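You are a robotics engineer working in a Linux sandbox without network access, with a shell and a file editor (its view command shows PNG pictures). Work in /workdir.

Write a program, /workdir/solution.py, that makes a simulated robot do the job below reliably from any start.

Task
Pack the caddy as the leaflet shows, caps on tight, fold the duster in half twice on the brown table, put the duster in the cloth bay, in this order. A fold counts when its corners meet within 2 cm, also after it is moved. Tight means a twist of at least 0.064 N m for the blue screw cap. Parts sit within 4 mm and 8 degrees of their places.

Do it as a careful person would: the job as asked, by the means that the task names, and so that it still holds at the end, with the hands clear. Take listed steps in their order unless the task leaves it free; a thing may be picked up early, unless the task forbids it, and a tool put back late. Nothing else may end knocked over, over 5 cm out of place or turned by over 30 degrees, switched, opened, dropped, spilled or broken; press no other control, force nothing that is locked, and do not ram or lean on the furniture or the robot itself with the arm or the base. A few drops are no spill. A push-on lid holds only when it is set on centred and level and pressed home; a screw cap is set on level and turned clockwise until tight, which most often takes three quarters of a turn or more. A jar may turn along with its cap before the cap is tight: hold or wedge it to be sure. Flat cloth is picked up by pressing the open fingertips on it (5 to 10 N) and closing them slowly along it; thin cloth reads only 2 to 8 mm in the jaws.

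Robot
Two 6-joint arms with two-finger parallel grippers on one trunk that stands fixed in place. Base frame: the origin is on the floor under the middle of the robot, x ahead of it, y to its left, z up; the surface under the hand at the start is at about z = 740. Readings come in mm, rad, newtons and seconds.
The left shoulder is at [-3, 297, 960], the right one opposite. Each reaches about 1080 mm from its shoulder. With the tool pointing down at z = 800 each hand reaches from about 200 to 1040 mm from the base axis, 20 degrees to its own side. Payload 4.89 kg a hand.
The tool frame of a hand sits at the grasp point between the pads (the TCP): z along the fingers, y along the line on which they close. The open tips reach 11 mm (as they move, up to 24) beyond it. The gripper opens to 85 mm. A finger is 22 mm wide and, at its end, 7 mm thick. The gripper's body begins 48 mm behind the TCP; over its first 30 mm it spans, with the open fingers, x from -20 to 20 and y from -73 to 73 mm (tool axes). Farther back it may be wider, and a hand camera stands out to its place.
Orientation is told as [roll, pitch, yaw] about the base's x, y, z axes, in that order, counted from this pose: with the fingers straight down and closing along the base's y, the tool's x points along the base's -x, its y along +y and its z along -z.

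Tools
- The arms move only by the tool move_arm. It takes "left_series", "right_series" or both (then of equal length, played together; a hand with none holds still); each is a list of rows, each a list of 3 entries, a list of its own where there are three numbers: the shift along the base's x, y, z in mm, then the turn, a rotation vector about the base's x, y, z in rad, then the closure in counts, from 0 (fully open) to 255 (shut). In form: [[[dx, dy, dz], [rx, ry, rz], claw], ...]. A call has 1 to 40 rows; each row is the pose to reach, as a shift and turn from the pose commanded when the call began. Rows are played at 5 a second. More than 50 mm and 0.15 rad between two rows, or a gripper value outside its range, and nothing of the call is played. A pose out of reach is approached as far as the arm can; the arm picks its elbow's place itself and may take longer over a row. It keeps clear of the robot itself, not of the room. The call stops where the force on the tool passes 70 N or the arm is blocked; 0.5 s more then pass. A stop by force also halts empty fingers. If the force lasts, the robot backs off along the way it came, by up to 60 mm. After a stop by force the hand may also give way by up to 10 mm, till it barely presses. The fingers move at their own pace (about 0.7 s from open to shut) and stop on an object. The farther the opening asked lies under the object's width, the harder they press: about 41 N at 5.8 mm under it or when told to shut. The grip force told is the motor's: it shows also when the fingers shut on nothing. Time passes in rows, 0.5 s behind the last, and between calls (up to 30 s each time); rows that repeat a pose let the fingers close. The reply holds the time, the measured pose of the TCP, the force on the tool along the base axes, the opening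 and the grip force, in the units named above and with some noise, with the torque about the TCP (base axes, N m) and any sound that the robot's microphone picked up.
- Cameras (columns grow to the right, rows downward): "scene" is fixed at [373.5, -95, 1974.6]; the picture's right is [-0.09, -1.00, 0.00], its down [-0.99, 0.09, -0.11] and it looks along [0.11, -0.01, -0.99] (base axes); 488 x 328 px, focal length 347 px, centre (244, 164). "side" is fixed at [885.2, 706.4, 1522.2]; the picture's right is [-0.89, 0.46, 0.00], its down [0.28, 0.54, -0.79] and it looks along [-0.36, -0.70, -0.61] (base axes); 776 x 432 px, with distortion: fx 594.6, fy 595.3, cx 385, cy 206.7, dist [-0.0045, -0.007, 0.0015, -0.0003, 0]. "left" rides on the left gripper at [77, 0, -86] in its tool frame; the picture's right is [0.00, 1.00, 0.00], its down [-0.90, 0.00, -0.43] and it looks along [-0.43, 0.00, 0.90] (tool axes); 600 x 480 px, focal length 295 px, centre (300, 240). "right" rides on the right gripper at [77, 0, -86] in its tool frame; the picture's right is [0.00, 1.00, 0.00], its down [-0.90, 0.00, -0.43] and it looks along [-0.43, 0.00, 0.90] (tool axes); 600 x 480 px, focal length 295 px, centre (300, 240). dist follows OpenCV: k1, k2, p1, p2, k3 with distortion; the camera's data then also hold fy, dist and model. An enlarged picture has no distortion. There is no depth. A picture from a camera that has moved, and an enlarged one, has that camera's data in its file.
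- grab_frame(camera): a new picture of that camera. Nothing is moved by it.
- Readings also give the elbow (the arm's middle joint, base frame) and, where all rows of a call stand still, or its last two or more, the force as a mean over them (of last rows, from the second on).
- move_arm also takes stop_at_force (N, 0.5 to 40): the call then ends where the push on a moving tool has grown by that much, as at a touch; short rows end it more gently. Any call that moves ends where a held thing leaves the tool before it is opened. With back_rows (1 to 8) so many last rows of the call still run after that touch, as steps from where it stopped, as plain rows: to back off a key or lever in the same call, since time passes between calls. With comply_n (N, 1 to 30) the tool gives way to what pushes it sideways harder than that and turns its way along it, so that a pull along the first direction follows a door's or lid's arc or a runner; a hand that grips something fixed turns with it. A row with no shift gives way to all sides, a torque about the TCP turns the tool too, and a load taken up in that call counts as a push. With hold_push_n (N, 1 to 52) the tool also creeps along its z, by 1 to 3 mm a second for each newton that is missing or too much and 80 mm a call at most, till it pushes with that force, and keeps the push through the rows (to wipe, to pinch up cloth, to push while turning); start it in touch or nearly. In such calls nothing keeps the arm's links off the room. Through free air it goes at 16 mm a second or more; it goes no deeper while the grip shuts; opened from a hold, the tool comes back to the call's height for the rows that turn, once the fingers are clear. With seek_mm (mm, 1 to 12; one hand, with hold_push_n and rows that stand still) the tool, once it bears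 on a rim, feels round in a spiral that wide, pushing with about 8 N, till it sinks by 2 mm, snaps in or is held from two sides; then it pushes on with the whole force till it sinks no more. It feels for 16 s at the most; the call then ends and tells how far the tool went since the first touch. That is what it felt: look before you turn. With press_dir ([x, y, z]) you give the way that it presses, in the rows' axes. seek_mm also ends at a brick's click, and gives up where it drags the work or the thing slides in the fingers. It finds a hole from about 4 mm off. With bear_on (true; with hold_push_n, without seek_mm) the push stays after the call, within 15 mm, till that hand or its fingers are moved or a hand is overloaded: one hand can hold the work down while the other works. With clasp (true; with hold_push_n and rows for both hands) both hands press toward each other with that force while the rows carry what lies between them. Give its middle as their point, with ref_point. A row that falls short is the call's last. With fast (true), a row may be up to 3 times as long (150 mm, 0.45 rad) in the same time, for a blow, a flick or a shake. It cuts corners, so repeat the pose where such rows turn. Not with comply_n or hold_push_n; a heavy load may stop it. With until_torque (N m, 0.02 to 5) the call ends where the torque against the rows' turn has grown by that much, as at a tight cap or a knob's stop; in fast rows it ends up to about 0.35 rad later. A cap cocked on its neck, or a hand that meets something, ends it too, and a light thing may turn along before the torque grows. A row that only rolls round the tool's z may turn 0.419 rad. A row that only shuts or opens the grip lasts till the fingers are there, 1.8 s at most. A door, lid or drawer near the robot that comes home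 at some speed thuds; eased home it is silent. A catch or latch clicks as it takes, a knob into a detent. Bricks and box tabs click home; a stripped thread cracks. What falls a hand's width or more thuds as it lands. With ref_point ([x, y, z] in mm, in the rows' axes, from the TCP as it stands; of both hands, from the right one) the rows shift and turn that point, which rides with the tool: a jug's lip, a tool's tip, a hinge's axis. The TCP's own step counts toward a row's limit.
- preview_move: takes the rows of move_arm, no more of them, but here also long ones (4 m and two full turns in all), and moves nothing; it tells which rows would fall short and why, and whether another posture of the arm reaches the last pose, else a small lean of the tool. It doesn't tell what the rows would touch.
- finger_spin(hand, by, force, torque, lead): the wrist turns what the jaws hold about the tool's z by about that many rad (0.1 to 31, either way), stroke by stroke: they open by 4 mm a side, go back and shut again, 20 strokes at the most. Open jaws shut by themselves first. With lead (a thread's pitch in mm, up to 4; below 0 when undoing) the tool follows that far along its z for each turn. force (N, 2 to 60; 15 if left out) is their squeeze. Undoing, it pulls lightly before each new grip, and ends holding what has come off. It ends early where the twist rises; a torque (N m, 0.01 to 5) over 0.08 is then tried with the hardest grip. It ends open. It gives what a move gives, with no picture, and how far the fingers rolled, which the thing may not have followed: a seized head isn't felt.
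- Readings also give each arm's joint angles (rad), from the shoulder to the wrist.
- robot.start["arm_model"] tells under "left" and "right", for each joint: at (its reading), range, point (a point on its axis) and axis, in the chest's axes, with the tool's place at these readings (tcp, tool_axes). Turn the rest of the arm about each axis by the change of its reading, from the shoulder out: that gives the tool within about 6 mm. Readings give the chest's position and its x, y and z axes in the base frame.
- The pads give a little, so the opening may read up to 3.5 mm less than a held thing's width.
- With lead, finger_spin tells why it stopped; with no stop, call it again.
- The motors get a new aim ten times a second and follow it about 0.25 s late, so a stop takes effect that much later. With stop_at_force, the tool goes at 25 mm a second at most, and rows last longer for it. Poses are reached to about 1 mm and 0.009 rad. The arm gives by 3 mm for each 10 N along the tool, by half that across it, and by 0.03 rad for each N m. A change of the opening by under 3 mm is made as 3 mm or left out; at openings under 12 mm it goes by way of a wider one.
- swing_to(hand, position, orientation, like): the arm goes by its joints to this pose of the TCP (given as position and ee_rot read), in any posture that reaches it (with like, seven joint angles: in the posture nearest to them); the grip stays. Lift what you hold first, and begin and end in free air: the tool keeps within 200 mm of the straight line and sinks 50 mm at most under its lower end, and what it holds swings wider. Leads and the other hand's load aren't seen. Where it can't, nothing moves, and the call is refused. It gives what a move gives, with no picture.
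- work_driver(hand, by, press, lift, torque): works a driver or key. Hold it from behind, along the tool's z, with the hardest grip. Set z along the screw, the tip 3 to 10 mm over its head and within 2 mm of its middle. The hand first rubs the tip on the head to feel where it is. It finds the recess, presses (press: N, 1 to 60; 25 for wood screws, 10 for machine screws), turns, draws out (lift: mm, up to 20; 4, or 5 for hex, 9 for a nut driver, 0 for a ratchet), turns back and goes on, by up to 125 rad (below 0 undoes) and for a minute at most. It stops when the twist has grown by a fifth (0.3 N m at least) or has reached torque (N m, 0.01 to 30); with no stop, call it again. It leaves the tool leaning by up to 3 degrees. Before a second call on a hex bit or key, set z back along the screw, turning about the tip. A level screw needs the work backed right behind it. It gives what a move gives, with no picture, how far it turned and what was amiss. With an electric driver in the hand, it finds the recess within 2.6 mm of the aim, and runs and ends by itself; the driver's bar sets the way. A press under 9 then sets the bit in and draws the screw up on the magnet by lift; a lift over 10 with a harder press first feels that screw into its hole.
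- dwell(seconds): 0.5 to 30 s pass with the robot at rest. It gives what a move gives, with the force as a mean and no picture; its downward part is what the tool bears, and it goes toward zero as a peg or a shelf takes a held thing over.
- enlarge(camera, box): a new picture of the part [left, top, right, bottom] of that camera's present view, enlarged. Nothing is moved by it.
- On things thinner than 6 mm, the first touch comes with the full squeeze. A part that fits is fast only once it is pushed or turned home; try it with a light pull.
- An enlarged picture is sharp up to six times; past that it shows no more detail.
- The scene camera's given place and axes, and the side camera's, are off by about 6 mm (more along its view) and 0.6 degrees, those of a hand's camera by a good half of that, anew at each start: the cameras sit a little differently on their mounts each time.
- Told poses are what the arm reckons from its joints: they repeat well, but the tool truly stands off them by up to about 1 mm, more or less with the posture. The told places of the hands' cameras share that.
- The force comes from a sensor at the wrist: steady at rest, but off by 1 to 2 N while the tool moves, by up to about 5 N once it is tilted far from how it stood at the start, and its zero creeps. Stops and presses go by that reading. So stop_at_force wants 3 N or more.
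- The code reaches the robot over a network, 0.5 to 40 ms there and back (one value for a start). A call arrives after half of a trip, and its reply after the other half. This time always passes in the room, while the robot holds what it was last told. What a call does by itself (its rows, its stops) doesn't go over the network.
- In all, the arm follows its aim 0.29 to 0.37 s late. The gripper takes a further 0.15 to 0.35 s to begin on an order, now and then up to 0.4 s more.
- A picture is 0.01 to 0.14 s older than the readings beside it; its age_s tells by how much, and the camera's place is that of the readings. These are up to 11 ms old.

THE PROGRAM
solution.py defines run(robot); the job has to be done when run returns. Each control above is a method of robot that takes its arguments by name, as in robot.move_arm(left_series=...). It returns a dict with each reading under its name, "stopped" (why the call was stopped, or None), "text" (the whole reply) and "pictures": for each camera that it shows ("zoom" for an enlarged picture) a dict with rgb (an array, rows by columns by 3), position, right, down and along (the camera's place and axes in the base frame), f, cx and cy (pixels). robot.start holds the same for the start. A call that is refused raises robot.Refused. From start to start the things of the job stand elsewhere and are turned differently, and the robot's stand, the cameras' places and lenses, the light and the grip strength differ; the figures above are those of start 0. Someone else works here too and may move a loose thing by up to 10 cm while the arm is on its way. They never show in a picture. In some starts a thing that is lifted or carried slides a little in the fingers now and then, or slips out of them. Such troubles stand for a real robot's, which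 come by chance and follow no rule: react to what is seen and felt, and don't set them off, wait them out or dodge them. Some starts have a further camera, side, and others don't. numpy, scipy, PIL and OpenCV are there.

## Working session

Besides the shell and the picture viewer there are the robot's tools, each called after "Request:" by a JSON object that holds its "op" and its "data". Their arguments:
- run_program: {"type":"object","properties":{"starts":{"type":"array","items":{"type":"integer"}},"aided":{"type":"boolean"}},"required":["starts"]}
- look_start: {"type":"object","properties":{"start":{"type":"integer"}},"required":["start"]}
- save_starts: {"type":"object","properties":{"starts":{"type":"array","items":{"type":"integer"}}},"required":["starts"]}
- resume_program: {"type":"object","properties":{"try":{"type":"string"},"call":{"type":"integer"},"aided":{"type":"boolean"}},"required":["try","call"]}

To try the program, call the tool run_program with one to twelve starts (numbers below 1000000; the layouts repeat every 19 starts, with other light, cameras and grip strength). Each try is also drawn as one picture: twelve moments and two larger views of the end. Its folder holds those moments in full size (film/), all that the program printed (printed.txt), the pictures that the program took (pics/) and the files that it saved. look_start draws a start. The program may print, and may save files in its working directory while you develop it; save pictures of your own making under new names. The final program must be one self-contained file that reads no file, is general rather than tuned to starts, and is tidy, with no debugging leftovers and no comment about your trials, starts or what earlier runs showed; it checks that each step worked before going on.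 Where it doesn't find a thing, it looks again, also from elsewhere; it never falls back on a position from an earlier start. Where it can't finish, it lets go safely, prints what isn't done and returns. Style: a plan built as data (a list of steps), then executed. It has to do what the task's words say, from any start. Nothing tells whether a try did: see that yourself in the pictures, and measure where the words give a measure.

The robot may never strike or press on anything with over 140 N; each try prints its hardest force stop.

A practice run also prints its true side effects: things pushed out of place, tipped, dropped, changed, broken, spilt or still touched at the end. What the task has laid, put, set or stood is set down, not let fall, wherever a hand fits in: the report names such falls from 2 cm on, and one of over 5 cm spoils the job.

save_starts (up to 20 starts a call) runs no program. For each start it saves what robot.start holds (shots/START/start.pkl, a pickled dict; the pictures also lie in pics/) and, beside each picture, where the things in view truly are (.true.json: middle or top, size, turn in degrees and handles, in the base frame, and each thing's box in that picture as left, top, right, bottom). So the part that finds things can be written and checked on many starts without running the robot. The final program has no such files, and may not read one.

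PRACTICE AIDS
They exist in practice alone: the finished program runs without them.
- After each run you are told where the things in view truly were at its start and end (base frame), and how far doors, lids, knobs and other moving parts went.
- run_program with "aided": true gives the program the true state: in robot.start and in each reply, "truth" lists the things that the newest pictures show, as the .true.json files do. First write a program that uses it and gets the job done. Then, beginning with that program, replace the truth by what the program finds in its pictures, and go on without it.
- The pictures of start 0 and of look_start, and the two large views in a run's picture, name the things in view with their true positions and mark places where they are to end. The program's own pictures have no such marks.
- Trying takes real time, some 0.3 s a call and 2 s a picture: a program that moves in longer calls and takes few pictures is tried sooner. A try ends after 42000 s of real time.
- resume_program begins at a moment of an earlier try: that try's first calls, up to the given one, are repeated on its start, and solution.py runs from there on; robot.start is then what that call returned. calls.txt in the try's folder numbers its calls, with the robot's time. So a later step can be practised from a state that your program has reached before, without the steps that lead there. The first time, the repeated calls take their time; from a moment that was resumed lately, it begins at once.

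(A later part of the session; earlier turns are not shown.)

View /workdir/view/all_scene.png

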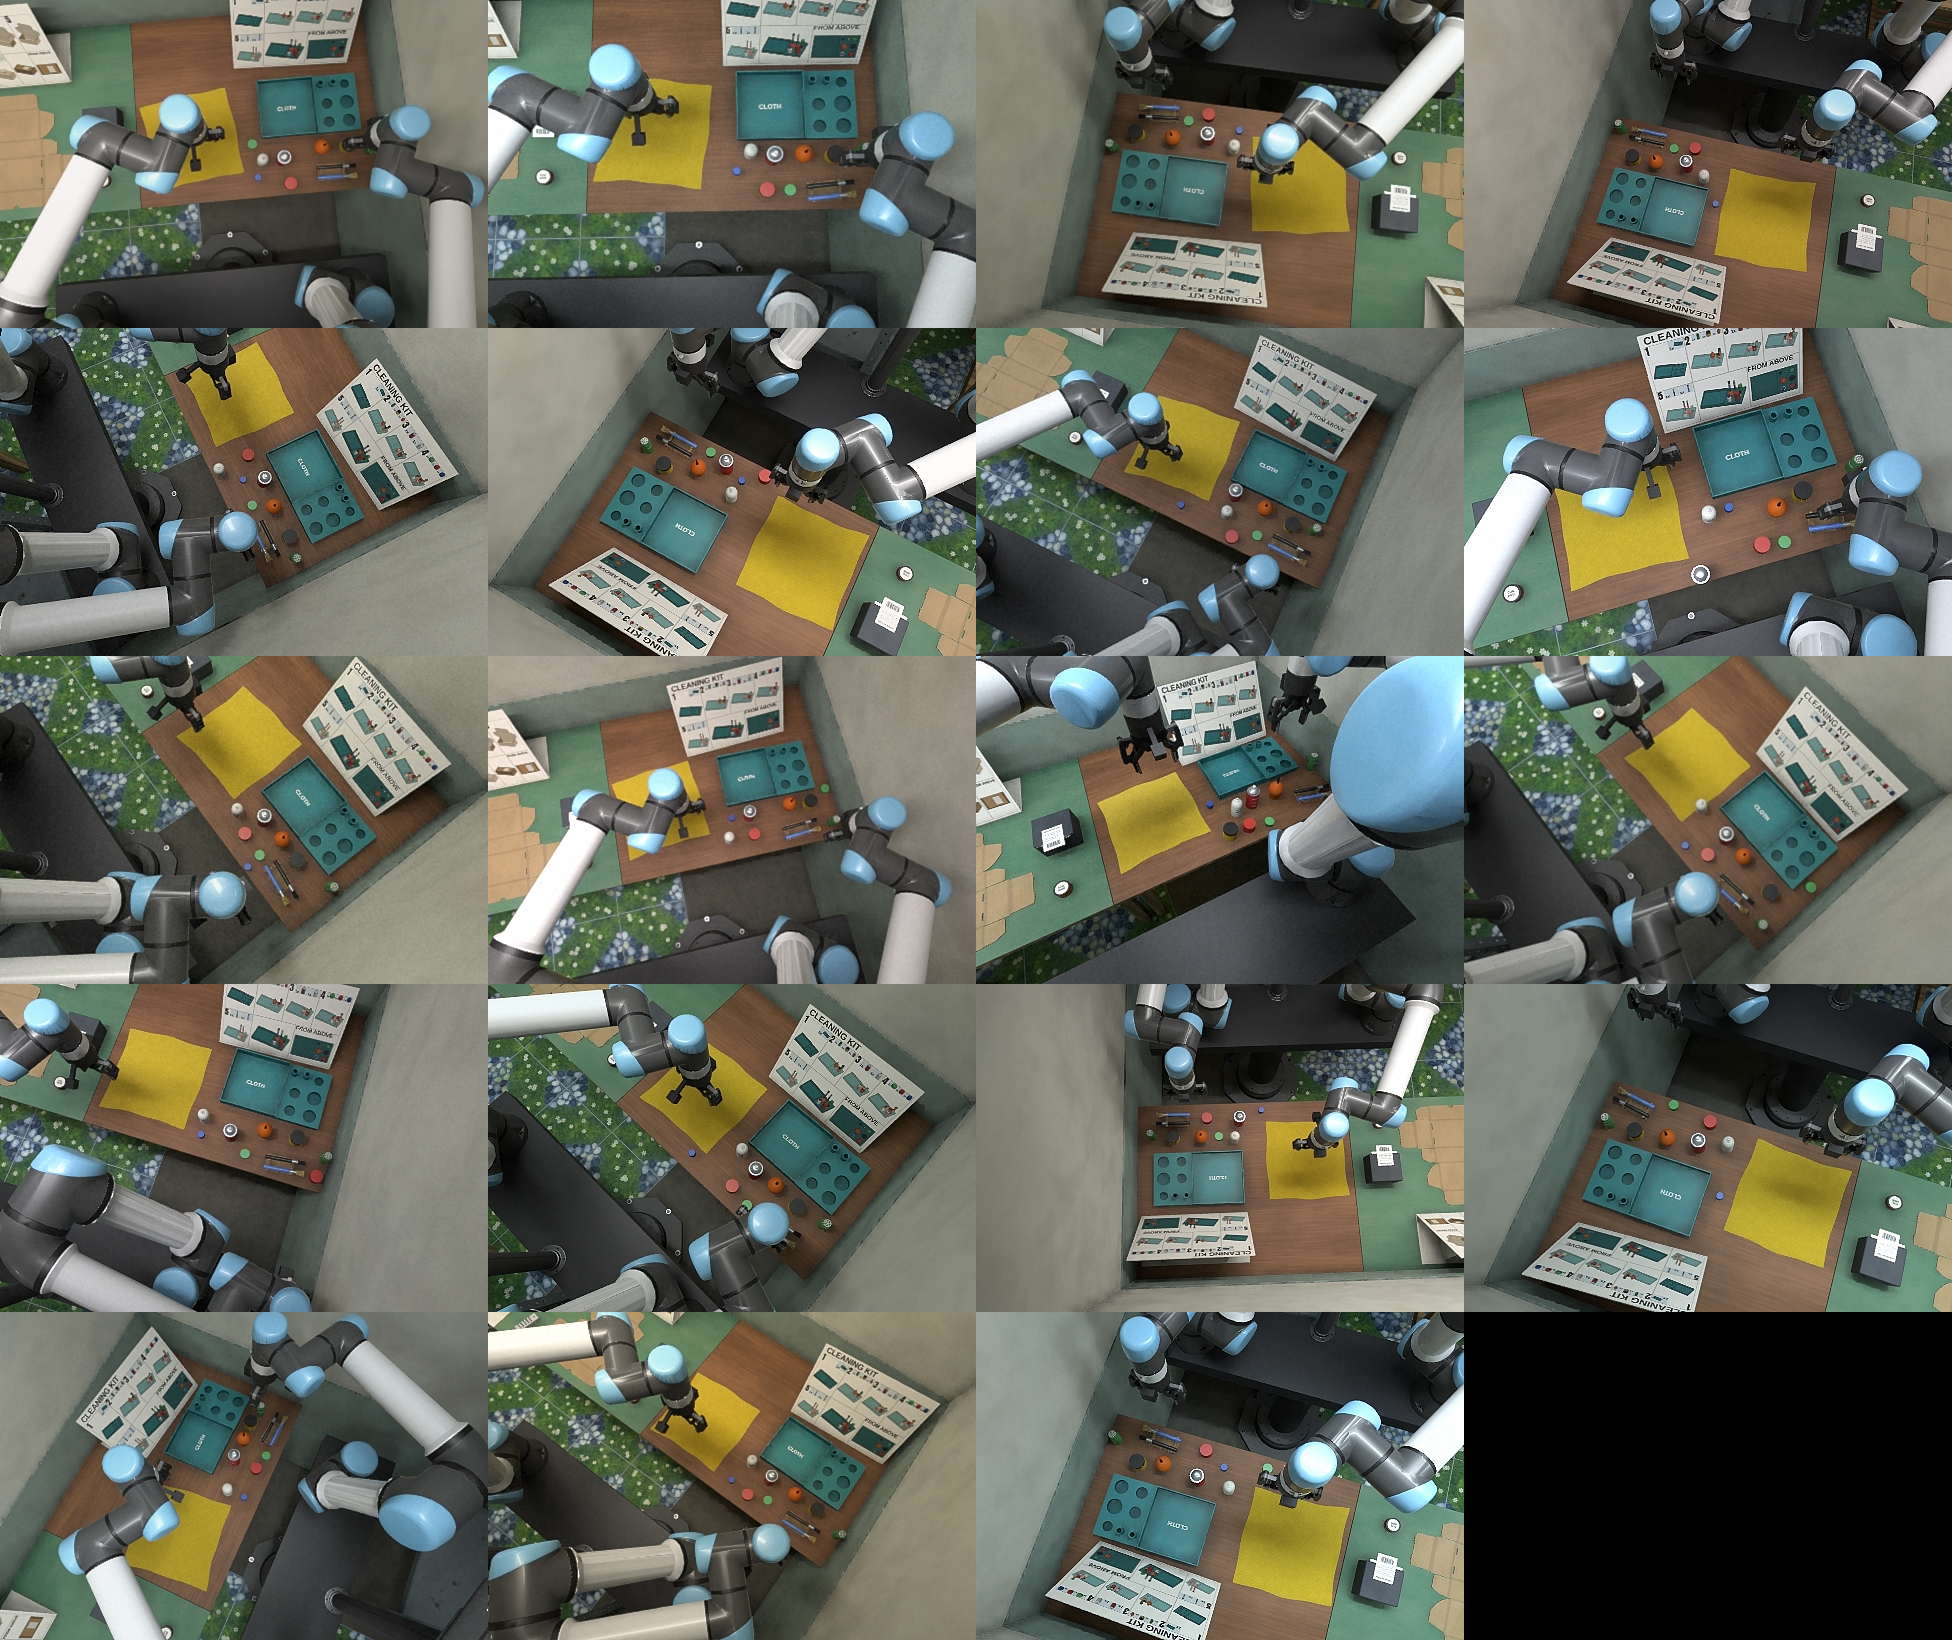

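```bash
cd /workdir; cat > tools/truth.py <<'E'
import json,glob
def truth(s):
    T={}
    for f in glob.glob(f'/workdir/shots/{s}/pics/000_*.true.json'):
        for o in json.load(open(f))['things']:
            T.setdefault(o['name'],o)
    return T
if __name__=='__main__':
    import pickle
    names=['dropper bottle','red spray can','dust blower','polish jar','swab tube','soft dusting brush','blue screw cap','red snap cap','green push cap','duster','teal caddy','brown table','cleaning kit leaflet']
    print(names)
    for s in range(19):
        T=truth(s)
        d=pickle.load(open(f'/workdir/shots/{s}/start.pkl','rb'))
        print(s,len(d['pictures']),' | '.join((lambda o:'%d,%d'%tuple(o.get('centre',o.get('top'))[:2])+('/%d'%o['yaw'] if n in('soft dusting brush','teal caddy','cleaning kit leaflet') else ''))(T[n]) if n in T else '-' for n in names))
    for s in range(19):
        T=truth(s); print(s,[c[:3] for c in T['duster']['own_corners']],T['duster']['top_z'],set(T)-set(names), [ (n,T[n]['foot_top_z'],T[n]['tilt']) for n in names[:5]+names[6:9] if n in T and (T[n]['foot_top_z'][0]!=740 or T[n]['tilt'])])
E
python3 tools/truth.py
cat > solution.py <<'E'
import numpy as np
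def run(robot):
    r=robot.grab_frame(camera='side')
    print(r['text'])
    print(dir(robot))
    z=robot.enlarge(camera='scene',box=[225,0,365,72])
    # look at leaflet with the right hand
    r=robot.move_arm(right_series=[[[0,i*30,i*10],[0,-0.1*i,0],0] for i in range(1,7)])
    print(r['text'])
    print(r.keys(), list(r['pictures']))
    r=robot.grab_frame(camera='right')
    print(r['text'])
E
```

```text
['dropper bottle', 'red spray can', 'dust blower', 'polish jar', 'swab tube', 'soft dusting brush', 'blue screw cap', 'red snap cap', 'green push cap', 'duster', 'teal caddy', 'brown table', 'cleaning kit leaflet']
0 4 524,-175 | 521,-246 | 550,-386 | 549,-483 | 526,-563 | 442,-434/-2 | 465,-153 | 433,-266 | 587,-145 | 630,72 | 709,-360/-90 | 744,-170 | -
1 4 515,-220 | 499,-285 | 504,-374 | 503,-467 | 515,-548 | 380,-454/5 | 461,-177 | 403,-265 | 402,-334 | 589,70 | 659,-360/-90 | 694,-170 | -
2 4 447,-169 | 425,-260 | 445,-377 | 442,-506 | 500,-574 | 337,-445/5 | 382,-158 | 341,-270 | 371,-337 | 538,67 | 609,-360/-90 | 644,-170 | 859,-245/-87
3 4 615,-258 | 586,-331 | 604,-444 | 602,-536 | 499,-617 | 486,-509/0 | 699,-194 | 510,-319 | 527,-398 | 707,-5 | - | 794,-220 | -
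4 4 474,-166 | 602,-267 | 589,-367 | 593,-482 | 577,-556 | 494,-460/0 | 538,-230 | 593,-157 | 526,-328 | 669,82 | 759,-360/-90 | 794,-170 | -
5 4 490,-253 | 410,-316 | 463,-393 | 505,-501 | 474,-586 | 390,-510/-2 | 426,-248 | 378,-186 | 385,-390 | 568,45 | 659,-410/-90 | 694,-220 | -
6 4 539,-272 | 611,-269 | 607,-384 | 597,-489 | 613,-565 | 501,-515/-2 | 497,-114 | 472,-322 | 516,-398 | 704,-21 | - | 794,-220 | -
7 4 461,-157 | 311,-93 | 427,-336 | 452,-419 | 486,-579 | 340,-473/-8 | 468,-216 | 345,-271 | 337,-332 | 533,80 | 609,-360/-90 | 644,-170 | 830,-310/-89
8 4 544,-240 | 598,-317 | 602,-410 | 599,-491 | 632,-625 | 499,-513/-7 | 460,-410 | 519,-316 | 515,-403 | 718,-24 | - | 794,-220 | -
9 4 526,-212 | 600,-306 | 604,-468 | 600,-553 | 502,-616 | 486,-494/4 | 605,-238 | 521,-309 | 643,-632 | 713,30 | 759,-410/-90 | 794,-220 | -
10 4 426,-310 | 434,-378 | 431,-478 | 352,-247 | 491,-689 | 352,-608/-13 | 494,-236 | 349,-320 | 335,-394 | 554,-30 | 609,-460/-90 | 644,-270 | -
11 4 607,-140 | 601,-273 | 600,-360 | 591,-500 | 503,-554 | 483,-430/7 | 482,-205 | 519,-278 | 706,-575 | 686,29 | - | 794,-170 | -
12 4 580,-298 | 547,-405 | 590,-515 | 600,-629 | 560,-739 | 481,-615/6 | 519,-305 | 492,-727 | 498,-472 | 683,-79 | - | 794,-320 | -
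13 4 565,-187 | 542,-266 | 551,-347 | 548,-441 | 564,-539 | 439,-449/10 | 447,-64 | 457,-243 | 444,-320 | 641,62 | 709,-360/-90 | 744,-170 | -
14 4 550,-209 | 476,-188 | 545,-346 | 540,-460 | 531,-547 | 442,-460/-1 | 432,-92 | 461,-320 | 538,-273 | 642,82 | 709,-360/-90 | 744,-170 | -
15 4 549,-211 | 580,-301 | 594,-403 | 604,-514 | 602,-610 | 490,-557/-9 | 714,-183 | 490,-292 | 469,-430 | 656,27 | - | 794,-220 | -
16 4 422,-198 | 451,-320 | 451,-407 | 457,-488 | 441,-551 | 342,-503/-3 | 355,-201 | 360,-322 | 345,-389 | 528,26 | 609,-410/-90 | 644,-220 | -
17 4 563,-271 | 550,-368 | 554,-477 | 556,-574 | 525,-687 | 455,-563/4 | 461,-249 | 451,-333 | 480,-407 | 611,-9 | - | 744,-270 | -
18 4 543,-156 | 542,-264 | 530,-388 | 546,-475 | 488,-573 | 427,-429/-4 | 477,-192 | 439,-266 | 438,-49 | 665,94 | 709,-360/-90 | 744,-170 | -
0 [[440.0, 213.0, 742.0], [489.0, -107.0, 741.0], [809.0, -63.0, 741.0], [760.0, 256.0, 741.0]] 743.0 {'label', 'brush rest', 'stiff flux brush', 'cloth bay'} []
1 [[439.0, 253.0, 742.0], [410.0, -69.0, 741.0], [731.0, -105.0, 741.0], [760.0, 216.0, 741.0]] 743.0 {'label', 'brush rest', 'stiff flux brush', 'cloth bay'} []
2 [[350.0, 212.0, 742.0], [394.0, -109.0, 741.0], [715.0, -72.0, 741.0], [671.0, 249.0, 741.0]] 743.0 {'brush rest', 'stiff flux brush', 'cloth bay'} []
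3 [[530.0, 153.0, 742.0], [550.0, -170.0, 741.0], [873.0, -156.0, 741.0], [853.0, 166.0, 741.0]] 743.0 {'label', 'brush rest', 'stiff flux brush', 'wire reel', 'cloth bay'} []
4 [[504.0, 251.0, 742.0], [503.0, -72.0, 741.0], [826.0, -80.0, 741.0], [827.0, 243.0, 741.0]] 743.0 {'brush rest', 'stiff flux brush', 'cloth bay'} []
5 [[392.0, 204.0, 742.0], [411.0, -119.0, 741.0], [733.0, -107.0, 741.0], [715.0, 215.0, 741.0]] 743.0 {'brush rest', 'stiff flux brush', 'cloth bay'} []
6 [[520.0, 128.0, 742.0], [556.0, -194.0, 741.0], [877.0, -164.0, 741.0], [841.0, 158.0, 741.0]] 742.0 {'brush rest', 'stiff flux brush', 'cloth bay'} []
7 [[368.0, 249.0, 742.0], [367.0, -74.0, 741.0], [690.0, -82.0, 741.0], [691.0, 241.0, 741.0]] 743.0 {'brush rest', 'stiff flux brush', 'cloth bay'} []
8 [[538.0, 130.0, 742.0], [565.0, -192.0, 741.0], [887.0, -172.0, 741.0], [861.0, 150.0, 741.0]] 743.0 {'label', 'brush rest', 'stiff flux brush', 'wire reel', 'cloth bay'} []
9 [[529.0, 179.0, 742.0], [564.0, -142.0, 741.0], [886.0, -113.0, 741.0], [851.0, 208.0, 741.0]] 743.0 {'brush rest', 'stiff flux brush', 'cloth bay'} []
10 [[378.0, 128.0, 742.0], [397.0, -195.0, 741.0], [720.0, -182.0, 741.0], [701.0, 141.0, 741.0]] 743.0 {'label', 'brush rest', 'stiff flux brush', 'cloth bay'} []
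11 [[517.0, 193.0, 741.0], [527.0, -129.0, 741.0], [847.0, -128.0, 741.0], [838.0, 195.0, 741.0]] 742.0 {'label', 'brush rest', 'stiff flux brush', 'wire reel', 'cloth bay'} [('dropper bottle', [740.0, 832.0], 3)]
12 [[513.0, 85.0, 742.0], [521.0, -238.0, 741.0], [844.0, -237.0, 741.0], [837.0, 86.0, 741.0]] 743.0 {'label', 'label feeder', 'stiff flux brush', 'wire reel', 'cloth bay'} []
13 [[468.0, 224.0, 742.0], [481.0, -99.0, 741.0], [803.0, -93.0, 741.0], [791.0, 230.0, 741.0]] 743.0 {'brush rest', 'stiff flux brush', 'cloth bay'} []
14 [[473.0, 247.0, 742.0], [479.0, -76.0, 741.0], [802.0, -76.0, 741.0], [796.0, 247.0, 741.0]] 743.0 {'label', 'brush rest', 'stiff flux brush', 'cloth bay'} []
15 [[495.0, 200.0, 742.0], [486.0, -123.0, 741.0], [809.0, -138.0, 741.0], [818.0, 185.0, 741.0]] 743.0 {'label', 'brush rest', 'stiff flux brush', 'wire reel', 'cloth bay'} []
16 [[337.0, 167.0, 742.0], [388.0, -153.0, 741.0], [708.0, -109.0, 741.0], [658.0, 210.0, 741.0]] 743.0 {'brush rest', 'stiff flux brush', 'cloth bay'} []
17 [[438.0, 153.0, 742.0], [450.0, -170.0, 741.0], [773.0, -164.0, 741.0], [761.0, 158.0, 741.0]] 743.0 {'brush rest', 'stiff flux brush', 'cloth bay'} []
18 [[488.0, 252.0, 742.0], [508.0, -71.0, 741.0], [831.0, -57.0, 741.0], [811.0, 265.0, 741.0]] 743.0 {'brush rest', 'stiff flux brush', 'cloth bay'} []
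```

Request:
{"op": "run_program", "data": {"starts": [0], "aided": true}}

```text
start 0: the program ran to its end; ended at 2 s after 4 calls; force stops 0; side effects: none; picture: runs/002_start0/film.png
truly, at the start (base frame, mm): dropper bottle middle [524.0, -175.0, 785.0], turned 159.0 degrees; red spray can middle [521.0, -246.0, 793.0], turned -53.0 degrees; dust blower middle [550.0, -386.0, 796.0], turned -77.0 degrees; polish jar middle [549.0, -483.0, 764.0], turned -93.0 degrees; swab tube middle [526.0, -563.0, 778.0], turned -131.0 degrees; soft dusting brush middle [442.0, -434.0, 759.0], turned -2.0 degrees; stiff flux brush middle [478.0, -435.0, 759.0], turned -2.0 degrees; blue screw cap middle [465.0, -153.0, 750.0], turned -114.0 degrees; red snap cap middle [433.0, -266.0, 755.0], turned -157.0 degrees; green push cap middle [587.0, -145.0, 748.0], turned 104.0 degrees; duster middle [630.0, 72.0, 741.0], its own corners [[440.0, 213.0, 742.0], [489.0, -107.0, 741.0], [809.0, -63.0, 741.0], [760.0, 256.0, 741.0]], 100% lying open; brown table top [744.0, -170.0, 740.0], turned -90.0 degrees; cloth bay top [709.0, -283.0, 746.0], turned -90.0 degrees; brush rest middle [461.0, -420.0, 749.0], turned -92.0 degrees; teal caddy middle [709.0, -360.0, 766.0], turned -90.0 degrees; label middle [652.0, 375.0, 815.0], turned -90.0 degrees
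truly, at the end (base frame, mm): dropper bottle middle [524.0, -175.0, 785.0], turned 159.0 degrees; red spray can middle [521.0, -246.0, 793.0], turned -53.0 degrees; dust blower middle [550.0, -386.0, 796.0], turned -77.0 degrees; polish jar middle [549.0, -483.0, 764.0], turned -93.0 degrees; swab tube middle [526.0, -563.0, 778.0], turned -131.0 degrees; soft dusting brush middle [442.0, -434.0, 759.0], turned -2.0 degrees; stiff flux brush middle [478.0, -435.0, 759.0], turned -2.0 degrees; blue screw cap middle [465.0, -153.0, 750.0], turned -114.0 degrees; red snap cap middle [433.0, -266.0, 755.0], turned -157.0 degrees; green push cap middle [587.0, -145.0, 748.0], turned 104.0 degrees; duster middle [630.0, 72.0, 741.0], its own corners [[440.0, 213.0, 742.0], [489.0, -107.0, 741.0], [809.0, -63.0, 741.0], [760.0, 256.0, 741.0]], 100% lying open; brown table top [744.0, -170.0, 740.0], turned -90.0 degrees; cloth bay top [709.0, -283.0, 746.0], turned -90.0 degrees; brush rest middle [461.0, -420.0, 749.0], turned -92.0 degrees; teal caddy middle [709.0, -360.0, 766.0], turned -90.0 degrees; label middle [652.0, 375.0, 815.0], turned -90.0 degrees
taken
['Refused', '__class__', '__copy__', '__deepcopy__', '__delattr__', '__dict__', '__dir__', '__doc__', '__eq__', '__firstlineno__', '__format__', '__ge__', '__getattr__', '__getattribute__', '__getstate__', '__gt__', '__hash__', '__init__', '__init_subclass__', '__le__', '__lt__', '__module__', '__ne__', '__new__', '__reduce__', '__reduce_ex__', '__repr__', '__setattr__', '__sizeof__', '__static_attributes__', '__str__', '__subclasshook__', '__weakref__', '_answer', '_n', 'start']
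time_s: 1.9
left_position: [560.1, 12.9, 1059.4]
left_ee_rot: [0.0, 0.0, -0.002]
left_force: [-0.2, 0.3, -0.2]
left_wrist_torque: [-0.04, -0.05, 0.01]
left_opening: 85.2
left_grip_force: 0.1
left_joint angles: [0.475, 0.344, 0.0, 1.377, 1.721, 1.571, 0.473]
left_elbow: [184.0, 348.1, 1360.1]
right_position: [513.0, -275.5, 1057.6]
right_ee_rot: [-0.009, -0.593, 0.007]
right_force: [-1.1, 0.6, 1.3]
right_wrist_torque: [-0.09, -0.01, -0.04]
right_opening: 85.2
right_grip_force: 0.1
right_joint angles: [0.037, -0.274, 0.0, 2.285, 2.602, 1.595, 0.024]
right_elbow: [-55.1, -417.0, 1369.0]
right joints allow a turn about the tool's z of: [2.967, -2.967]
chest position: [-0.1, -0.0, 960.1]
chest axes: [[1.0, 0.0, 0.0], [0.0, 1.0, 0.0], [0.0, 0.0, 1.0]]
dict_keys(['stopped', 'text', 'time_s', 'left_position', 'left_ee_rot', 'left_force', 'left_wrist_torque', 'left_opening', 'left_grip_force', 'left_joint angles', 'left_elbow', 'right_position', 'right_ee_rot', 'right_force', 'right_wrist_torque', 'right_opening', 'right_grip_force', 'right_joint angles', 'right_elbow', "right joints allow a turn about the tool's z of", 'chest position', 'chest axes', 'truth', 'pictures']) []
taken
```

```bash
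cd /workdir; ls -R runs/002_start0; cat runs/002_start0/calls.txt
```

```text
runs/002_start0:
calls.txt
film
film.png
pics
printed.txt
solution.py

runs/002_start0/film:
00_0s.png
01_0s.png
02_0s.png
03_0s.png
04_0s.png
05_0s.png
06_2s.png
07_2s.png
08_2s.png
09_2s.png
10_2s.png
11_2s.png

runs/002_start0/pics:
000_left.json
000_left.png
000_right.json
000_right.png
000_scene.json
000_scene.png
000_side.json
000_side.png
001_side.json
001_side.png
002_zoom.json
002_zoom.png
004_right.json
004_right.png
1 0.1 s grab_frame
2 0.1 s enlarge
3 1.9 s move_arm
4 1.9 s grab_frame
```

View /workdir/runs/002_start0/pics/004_right.png

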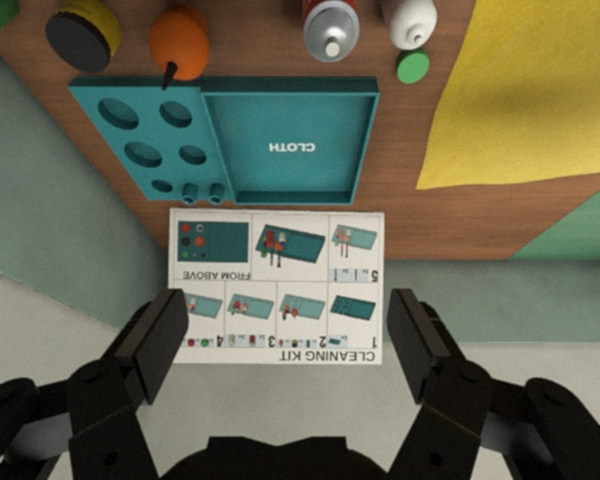

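View /workdir/runs/002_start0/pics/002_zoom.png

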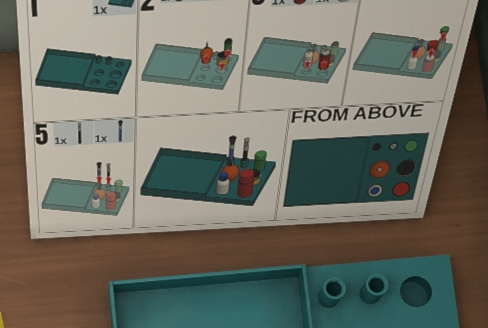

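View /workdir/runs/002_start0/film.png

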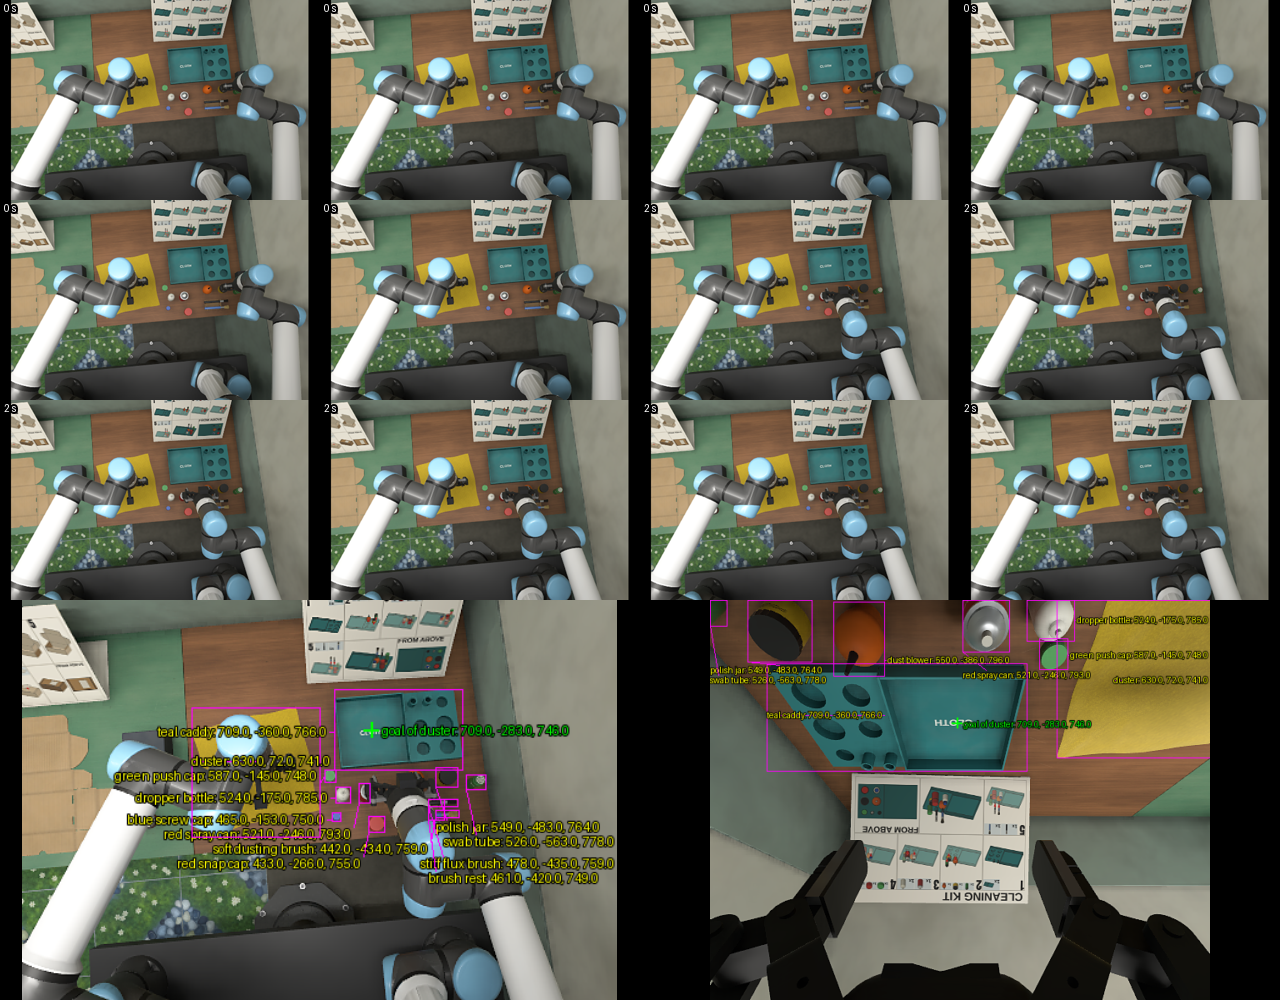

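```bash
cd /workdir; cat > solution.py <<'E'
import numpy as np
from PIL import Image
def run(robot):
    r=robot.move_arm(right_series=[[[i*15,i*25,i*10],[0,-0.1*i,0],0] for i in range(1,7)])
    r=robot.grab_frame(camera='right')
    for b in ([130,180,410,404],[140,280,265,380],[260,280,385,380],[140,200,265,300],[260,200,385,300]):
        z=robot.enlarge(camera='right',box=b)
        print({k:v for k,v in z['pictures']['zoom'].items() if k!='rgb'},z['pictures']['zoom']['rgb'].shape)
E
```

```text
(no output)
```

Request:
{"op": "run_program", "data": {"starts": [0]}}

```text
start 0: the program ran to its end; ended at 2 s after 7 calls; force stops 0; side effects: none; picture: runs/003_start0/film.png
truly, at the start (base frame, mm): dropper bottle middle [524.0, -175.0, 785.0], turned 159.0 degrees; red spray can middle [521.0, -246.0, 793.0], turned -53.0 degrees; dust blower middle [550.0, -386.0, 796.0], turned -77.0 degrees; polish jar middle [549.0, -483.0, 764.0], turned -93.0 degrees; swab tube middle [526.0, -563.0, 778.0], turned -131.0 degrees; soft dusting brush middle [442.0, -434.0, 759.0], turned -2.0 degrees; stiff flux brush middle [478.0, -435.0, 759.0], turned -2.0 degrees; blue screw cap middle [465.0, -153.0, 750.0], turned -114.0 degrees; red snap cap middle [433.0, -266.0, 755.0], turned -157.0 degrees; green push cap middle [587.0, -145.0, 748.0], turned 104.0 degrees; duster middle [630.0, 72.0, 741.0], its own corners [[440.0, 213.0, 742.0], [489.0, -107.0, 741.0], [809.0, -63.0, 741.0], [760.0, 256.0, 741.0]], 100% lying open; brown table top [744.0, -170.0, 740.0], turned -90.0 degrees; cloth bay top [709.0, -283.0, 746.0], turned -90.0 degrees; brush rest middle [461.0, -420.0, 749.0], turned -92.0 degrees; teal caddy middle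 [709.0, -360.0, 766.0], turned -90.0 degrees; label middle [652.0, 375.0, 815.0], turned -90.0 degrees
truly, at the end (base frame, mm): dropper bottle middle [524.0, -175.0, 785.0], turned 159.0 degrees; red spray can middle [521.0, -246.0, 793.0], turned -53.0 degrees; dust blower middle [550.0, -386.0, 796.0], turned -77.0 degrees; polish jar middle [549.0, -483.0, 764.0], turned -93.0 degrees; swab tube middle [526.0, -563.0, 778.0], turned -131.0 degrees; soft dusting brush middle [442.0, -434.0, 759.0], turned -2.0 degrees; stiff flux brush middle [478.0, -435.0, 759.0], turned -2.0 degrees; blue screw cap middle [465.0, -153.0, 750.0], turned -114.0 degrees; red snap cap middle [433.0, -266.0, 755.0], turned -157.0 degrees; green push cap middle [587.0, -145.0, 748.0], turned 104.0 degrees; duster middle [630.0, 72.0, 741.0], its own corners [[440.0, 213.0, 742.0], [489.0, -107.0, 741.0], [809.0, -63.0, 741.0], [760.0, 256.0, 741.0]], 100% lying open; brown table top [744.0, -170.0, 740.0], turned -90.0 degrees; cloth bay top [709.0, -283.0, 746.0], turned -90.0 degrees; teal caddy middle [709.0, -360.0, 766.0], turned -90.0 degrees; brush rest middle [461.0, -420.0, 749.0], turned -92.0 degrees; cleaning kit leaflet middle [967.0, -317.0, 873.0], turned -92.0 degrees
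{'position': array([ 491.6, -306.6, 1085.5]), 'right': array([-0.0031,  1.    , -0.0068]), 'down': array([0.5081, 0.0075, 0.8613]), 'along': array([ 8.613e-01, -8.000e-04, -5.082e-01]), 'f': 632.4, 'cx': 364.3, 'cy': 128.6, 'age_s': 0.119} (480, 600, 3)
{'position': array([ 491.6, -306.6, 1085.4]), 'right': array([-0.0033,  1.    , -0.0066]), 'down': array([0.5081, 0.0074, 0.8613]), 'along': array([ 8.613e-01, -5.000e-04, -5.081e-01]), 'f': 1416.5, 'cx': 768.0, 'cy': -192.0, 'age_s': 0.139} (480, 600, 3)
{'position': array([ 491.6, -306.6, 1085.4]), 'right': array([-0.0035,  1.    , -0.0064]), 'down': array([0.5079, 0.0073, 0.8614]), 'along': array([ 8.614e-01, -3.000e-04, -5.080e-01]), 'f': 1416.5, 'cx': 192.0, 'cy': -192.0, 'age_s': 0.136} (480, 600, 3)
{'position': array([ 491.6, -306.6, 1085.4]), 'right': array([-0.0036,  1.    , -0.0063]), 'down': array([0.5078, 0.0072, 0.8615]), 'along': array([ 8.615e-01, -1.000e-04, -5.079e-01]), 'f': 1416.5, 'cx': 768.0, 'cy': 192.0, 'age_s': 0.122} (480, 600, 3)
{'position': array([ 491.6, -306.7, 1085.4]), 'right': array([-0.0037,  1.    , -0.0061]), 'down': array([0.5077, 0.0071, 0.8615]), 'along': array([ 0.8615,  0.    , -0.5077]), 'f': 1416.5, 'cx': 192.0, 'cy': 192.0, 'age_s': 0.119} (480, 600, 3)
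```

```bash
cd /workdir; ls runs/003_start0/pics; python3 -c "
from PIL import Image
p='runs/003_start0/pics/'
W=Image.new('RGB',(1200,960))
W.paste(Image.open(p+'004_zoom.png'),(0,480));W.paste(Image.open(p+'005_zoom.png'),(600,480));W.paste(Image.open(p+'006_zoom.png'),(0,0));W.paste(Image.open(p+'007_zoom.png'),(600,0))
W.rotate(180).resize((1800,1440),Image.LANCZOS).save('view/a.png')"
```

```text
000_left.json
000_left.png
000_right.json
000_right.png
000_scene.json
000_scene.png
000_side.json
000_side.png
002_right.json
002_right.png
003_zoom.json
003_zoom.png
004_zoom.json
004_zoom.png
005_zoom.json
005_zoom.png
006_zoom.json
006_zoom.png
007_zoom.json
007_zoom.png
```

View /workdir/view/a.png

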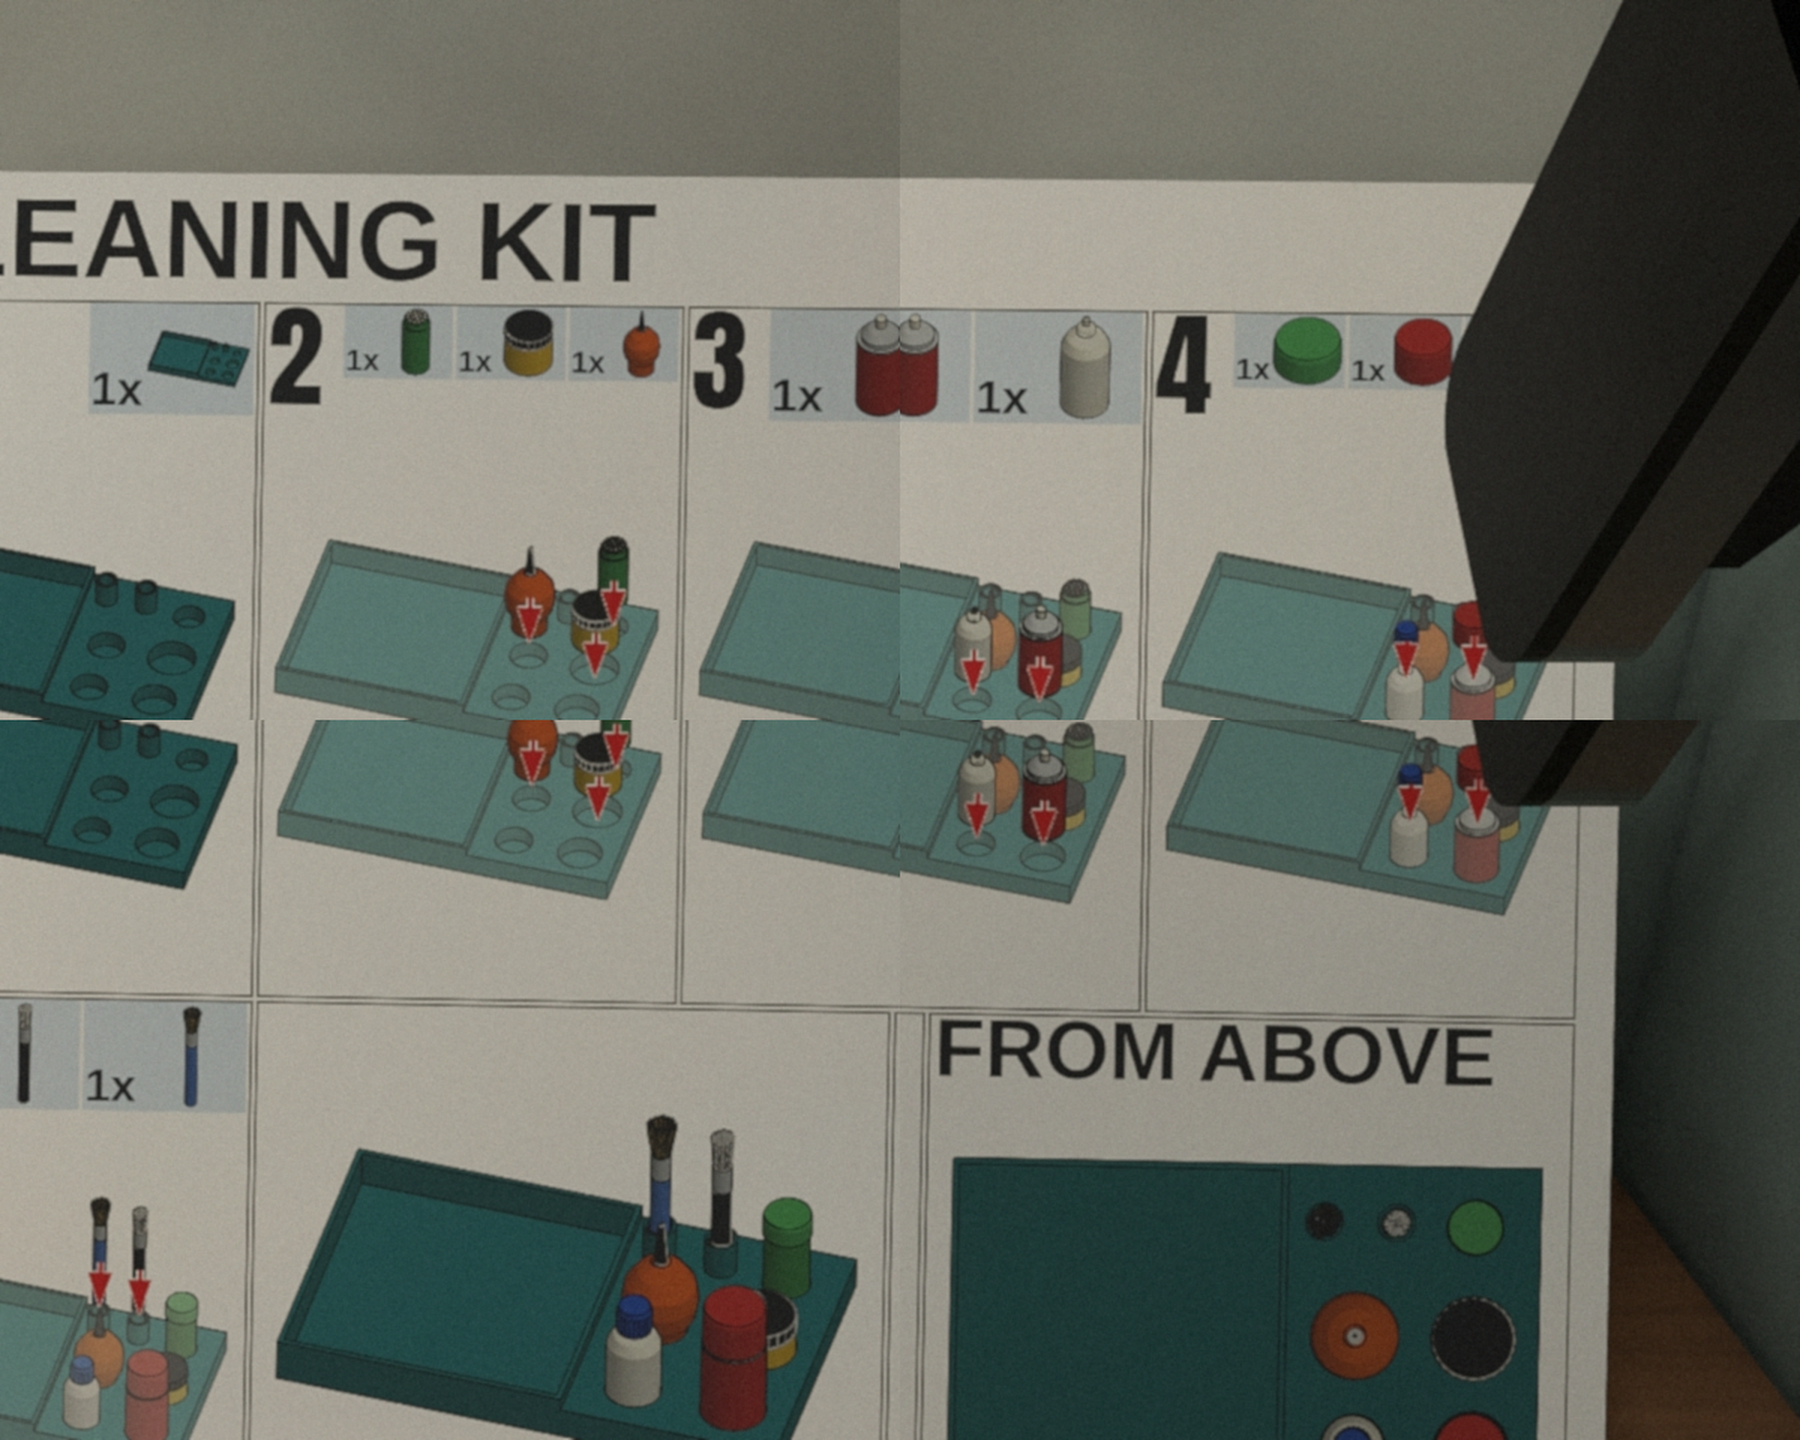

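```bash
cd /workdir; python3 -c "
import pickle,numpy as np
from scipy.spatial.transform import Rotation as Ro
np.set_printoptions(precision=3,suppress=True,linewidth=200)
R0=np.diag([-1.,1,-1])
for s in range(19):
    d=pickle.load(open(f'shots/{s}/start.pkl','rb'))
    out=[]
    for h in ('left','right'):
        p=d['pictures'][h]; R=Ro.from_euler('xyz',d[h+'_ee_rot']).as_matrix()@R0
        out+=[R.T@(p['position']-d[h+'_position']),R.T@p['along'],p['f'],p['rgb'].shape[:2],p.get('dist'),d[h+'_ee_rot']]
    print(s,*out)
    print('    ',d['left_joint angles'],d['right_joint angles'])
"
python3 -c "
from PIL import Image
for k,cam in enumerate(['right']):
    W=Image.new('RGB',(450*4,360*5))
    for s in range(19):
        W.paste(Image.open(f'shots/{s}/pics/000_{cam}.png').resize((450,360),Image.LANCZOS),((s%4)*450,(s//4)*360))
    W.save(f'view/all_{cam}.png')
"
```

```text
0 [ 76.9    -0.154 -87.   ] [-0.43   0.     0.903] 295.1 (480, 600) None [0.0, 0.0, -0.002] [ 76.686  -0.303 -84.723] [-0.429 -0.001  0.903] 295.1 (480, 600) None [-0.004, 0.001, 0.007]
     [0.475, 0.344, 0.0, 1.377, 1.721, 1.571, 0.473] [-0.377, -0.07, 0.0, 2.016, 1.948, 1.576, -0.382]
1 [ 76.7   0.1 -86.7] [-0.43  -0.001  0.903] 295.1 (480, 600) None [0.0, 0.0, 0.0] [ 77.2   0.1 -85.3] [-0.429 -0.001  0.903] 295.1 (480, 600) None [0.0, 0.0, 0.0]
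     [0.457, 0.33, 0.0, 1.424, 1.754, 1.571, 0.457] [-0.478, -0.325, 0.0, 2.035, 1.71, 1.571, -0.478]
2 [ 76.9   0.1 -87. ] [-0.431  0.001  0.902] 295.1 (480, 600) None [0.0, 0.0, 0.0] [ 77.1   0.6 -84.9] [-0.431  0.001  0.902] 295.1 (480, 600) None [0.0, 0.0, 0.0]
     [0.602, 0.518, 0.0, 1.29, 1.808, 1.571, 0.6] [-0.497, -0.541, 0.0, 2.274, 1.735, 1.571, -0.497]
3 [ 77.074  -0.3   -86.746] [-0.431  0.001  0.902] 295.1 (480, 600) None [0.0, 0.002, 0.0] [ 76.401  -0.447 -85.3  ] [-0.43   0.001  0.903] 295.1 (480, 600) None [0.0, 0.0, 0.002]
     [0.468, 0.34, 0.0, 1.398, 1.738, 1.571, 0.468] [-0.391, -0.463, 0.0, 2.231, 1.768, 1.571, -0.393]
4 [ 77.1    -0.054 -86.9  ] [-0.431  0.001  0.902] 295.1 (480, 600) None [0.0, 0.0, -0.002] [ 77.371  -0.076 -84.946] [-0.432 -0.     0.902] 295.1 (480, 600) None [0.002, 0.002, 0.002]
     [0.508, 0.377, 0.0, 1.262, 1.637, 1.571, 0.508] [-0.346, -0.305, 0.0, 2.152, 1.845, 1.571, -0.346]
5 [ 76.899  -0.354 -87.1  ] [-0.429 -0.     0.903] 295.1 (480, 600) None [0.0, 0.0, -0.002] [ 76.73   -0.348 -85.053] [-0.429 -0.001  0.903] 295.1 (480, 600) None [-0.005, -0.002, 0.001]
     [0.677, 0.36, 0.0, 1.449, 1.808, 1.571, 0.675] [-0.592, -0.621, 0.0, 2.204, 1.59, 1.574, -0.593]
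6 [ 77.   -0.2 -86.8] [-0.43  -0.001  0.903] 295.1 (480, 600) None [0.0, 0.0, 0.0] [ 77.215  -0.4   -85.177] [-0.431 -0.001  0.902] 295.1 (480, 600) None [0.0, -0.001, 0.0]
     [0.543, 0.429, 0.0, 1.299, 1.728, 1.571, 0.543] [-0.559, -0.564, 0.0, 2.381, 1.819, 1.571, -0.56]
7 [ 77.    0.3 -86.7] [-0.43  -0.002  0.903] 295.1 (480, 600) None [0.0, 0.0, 0.0] [ 77.071  -0.117 -85.246] [-0.431 -0.001  0.903] 295.1 (480, 600) None [-0.002, 0.002, 0.002]
     [0.559, 0.48, 0.0, 1.386, 1.866, 1.571, 0.559] [-0.552, -0.562, 0.0, 2.363, 1.801, 1.573, -0.553]
8 [ 75.9   0.2 -84.9] [-0.429  0.001  0.903] 295.1 (480, 600) None [0.0, 0.0, 0.0] [ 76.5   0.2 -85.4] [-0.429  0.001  0.903] 295.1 (480, 600) None [0.0, 0.0, 0.0]
     [0.489, 0.372, 0.0, 1.407, 1.778, 1.571, 0.489] [-0.614, -0.525, 0.0, 2.213, 1.688, 1.571, -0.614]
9 [ 76.7  -0.1 -86.6] [-0.43   0.     0.902] 295.1 (480, 600) None [0.0, 0.0, 0.0] [ 76.4    -0.089 -85.4  ] [-0.431  0.002  0.902] 295.1 (480, 600) None [-0.004, 0.0, 0.002]
     [0.567, 0.581, 0.0, 1.197, 1.778, 1.571, 0.569] [-0.7, -0.284, 0.0, 2.171, 1.888, 1.573, -0.702]
10 [ 76.726  -0.254 -87.054] [-0.43   0.001  0.903] 295.1 (480, 600) None [0.0, -0.002, -0.002] [ 76.399  -0.699 -84.999] [-0.43   0.     0.903] 295.1 (480, 600) None [-0.002, 0.0, -0.003]
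     [0.689, 0.361, 0.0, 1.379, 1.742, 1.573, 0.689] [-0.494, -0.265, 0.0, 2.049, 1.784, 1.573, -0.49]
11 [ 76.8  -0.1 -87.1] [-0.431 -0.     0.902] 295.1 (480, 600) None [0.0, 0.0, 0.0] [ 76.515  -0.7   -84.977] [-0.431  0.001  0.902] 295.1 (480, 600) None [0.0, -0.001, 0.0]
     [0.394, 0.264, 0.0, 1.527, 1.791, 1.571, 0.394] [-0.312, -0.394, 0.0, 2.22, 1.827, 1.571, -0.314]
12 [ 76.526   0.047 -87.153] [-0.429  0.001  0.903] 295.1 (480, 600) None [0.0, -0.002, -0.002] [ 76.1   0.2 -85.2] [-0.43   0.     0.903] 295.1 (480, 600) None [0.0, 0.0, 0.0]
     [0.506, 0.408, 0.0, 1.436, 1.847, 1.571, 0.504] [-1.754, -0.66, 0.0, 2.407, 1.747, 1.571, -1.754]
13 [ 76.5   0.2 -87.1] [-0.432  0.001  0.902] 295.1 (480, 600) None [0.0, 0.0, 0.0] [ 76.815   0.408 -84.876] [-0.432  0.002  0.902] 295.1 (480, 600) None [0.003, -0.001, 0.002]
     [0.532, 0.428, 0.0, 1.36, 1.787, 1.571, 0.532] [-0.347, -0.393, 0.0, 2.297, 1.902, 1.567, -0.349]
14 [ 77.    0.1 -86.7] [-0.43  -0.001  0.903] 295.1 (480, 600) None [0.0, 0.0, 0.0] [ 77.1   0.  -85.5] [-0.43  -0.001  0.903] 295.1 (480, 600) None [0.0, 0.0, 0.0]
     [0.374, 0.496, 0.0, 1.337, 1.834, 1.571, 0.374] [-0.248, -0.248, 0.0, 2.056, 1.808, 1.571, -0.248]
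15 [ 76.526  -0.226 -87.054] [-0.428 -0.001  0.904] 295.1 (480, 600) None [0.002, -0.002, 0.0] [ 76.5  -0.1 -85. ] [-0.429 -0.001  0.903] 295.1 (480, 600) None [0.0, 0.0, 0.0]
     [0.449, 0.316, 0.0, 1.421, 1.737, 1.573, 0.449] [-0.651, -0.513, 0.0, 2.138, 1.625, 1.571, -0.651]
16 [ 76.5   0.2 -86.6] [-0.43  -0.002  0.903] 295.1 (480, 600) None [0.0, 0.0, 0.0] [ 76.43    0.147 -85.153] [-0.43  -0.     0.903] 295.1 (480, 600) None [0.0, -0.002, -0.002]
     [0.578, 0.461, 0.0, 1.176, 1.637, 1.571, 0.576] [-0.496, -0.386, 0.0, 2.025, 1.641, 1.569, -0.492]
17 [ 76.799  -0.18  -86.801] [-0.432 -0.001  0.902] 295.1 (480, 600) None [0.002, 0.0, -0.002] [ 76.7    -0.47  -85.199] [-0.432 -0.001  0.902] 295.1 (480, 600) None [-0.002, 0.0, 0.0]
     [0.679, 0.342, 0.0, 1.349, 1.689, 1.573, 0.677] [-0.777, -0.723, 0.0, 2.375, 1.655, 1.573, -0.777]
18 [ 76.826   0.2   -87.154] [-0.43  -0.001  0.903] 295.1 (480, 600) None [0.0, -0.002, 0.0] [ 77.4   0.3 -85.6] [-0.431 -0.002  0.902] 295.1 (480, 600) None [0.0, 0.0, 0.0]
     [0.508, 0.377, 0.0, 1.26, 1.637, 1.571, 0.508] [-0.332, -0.428, 0.0, 2.147, 1.717, 1.571, -0.332]
```

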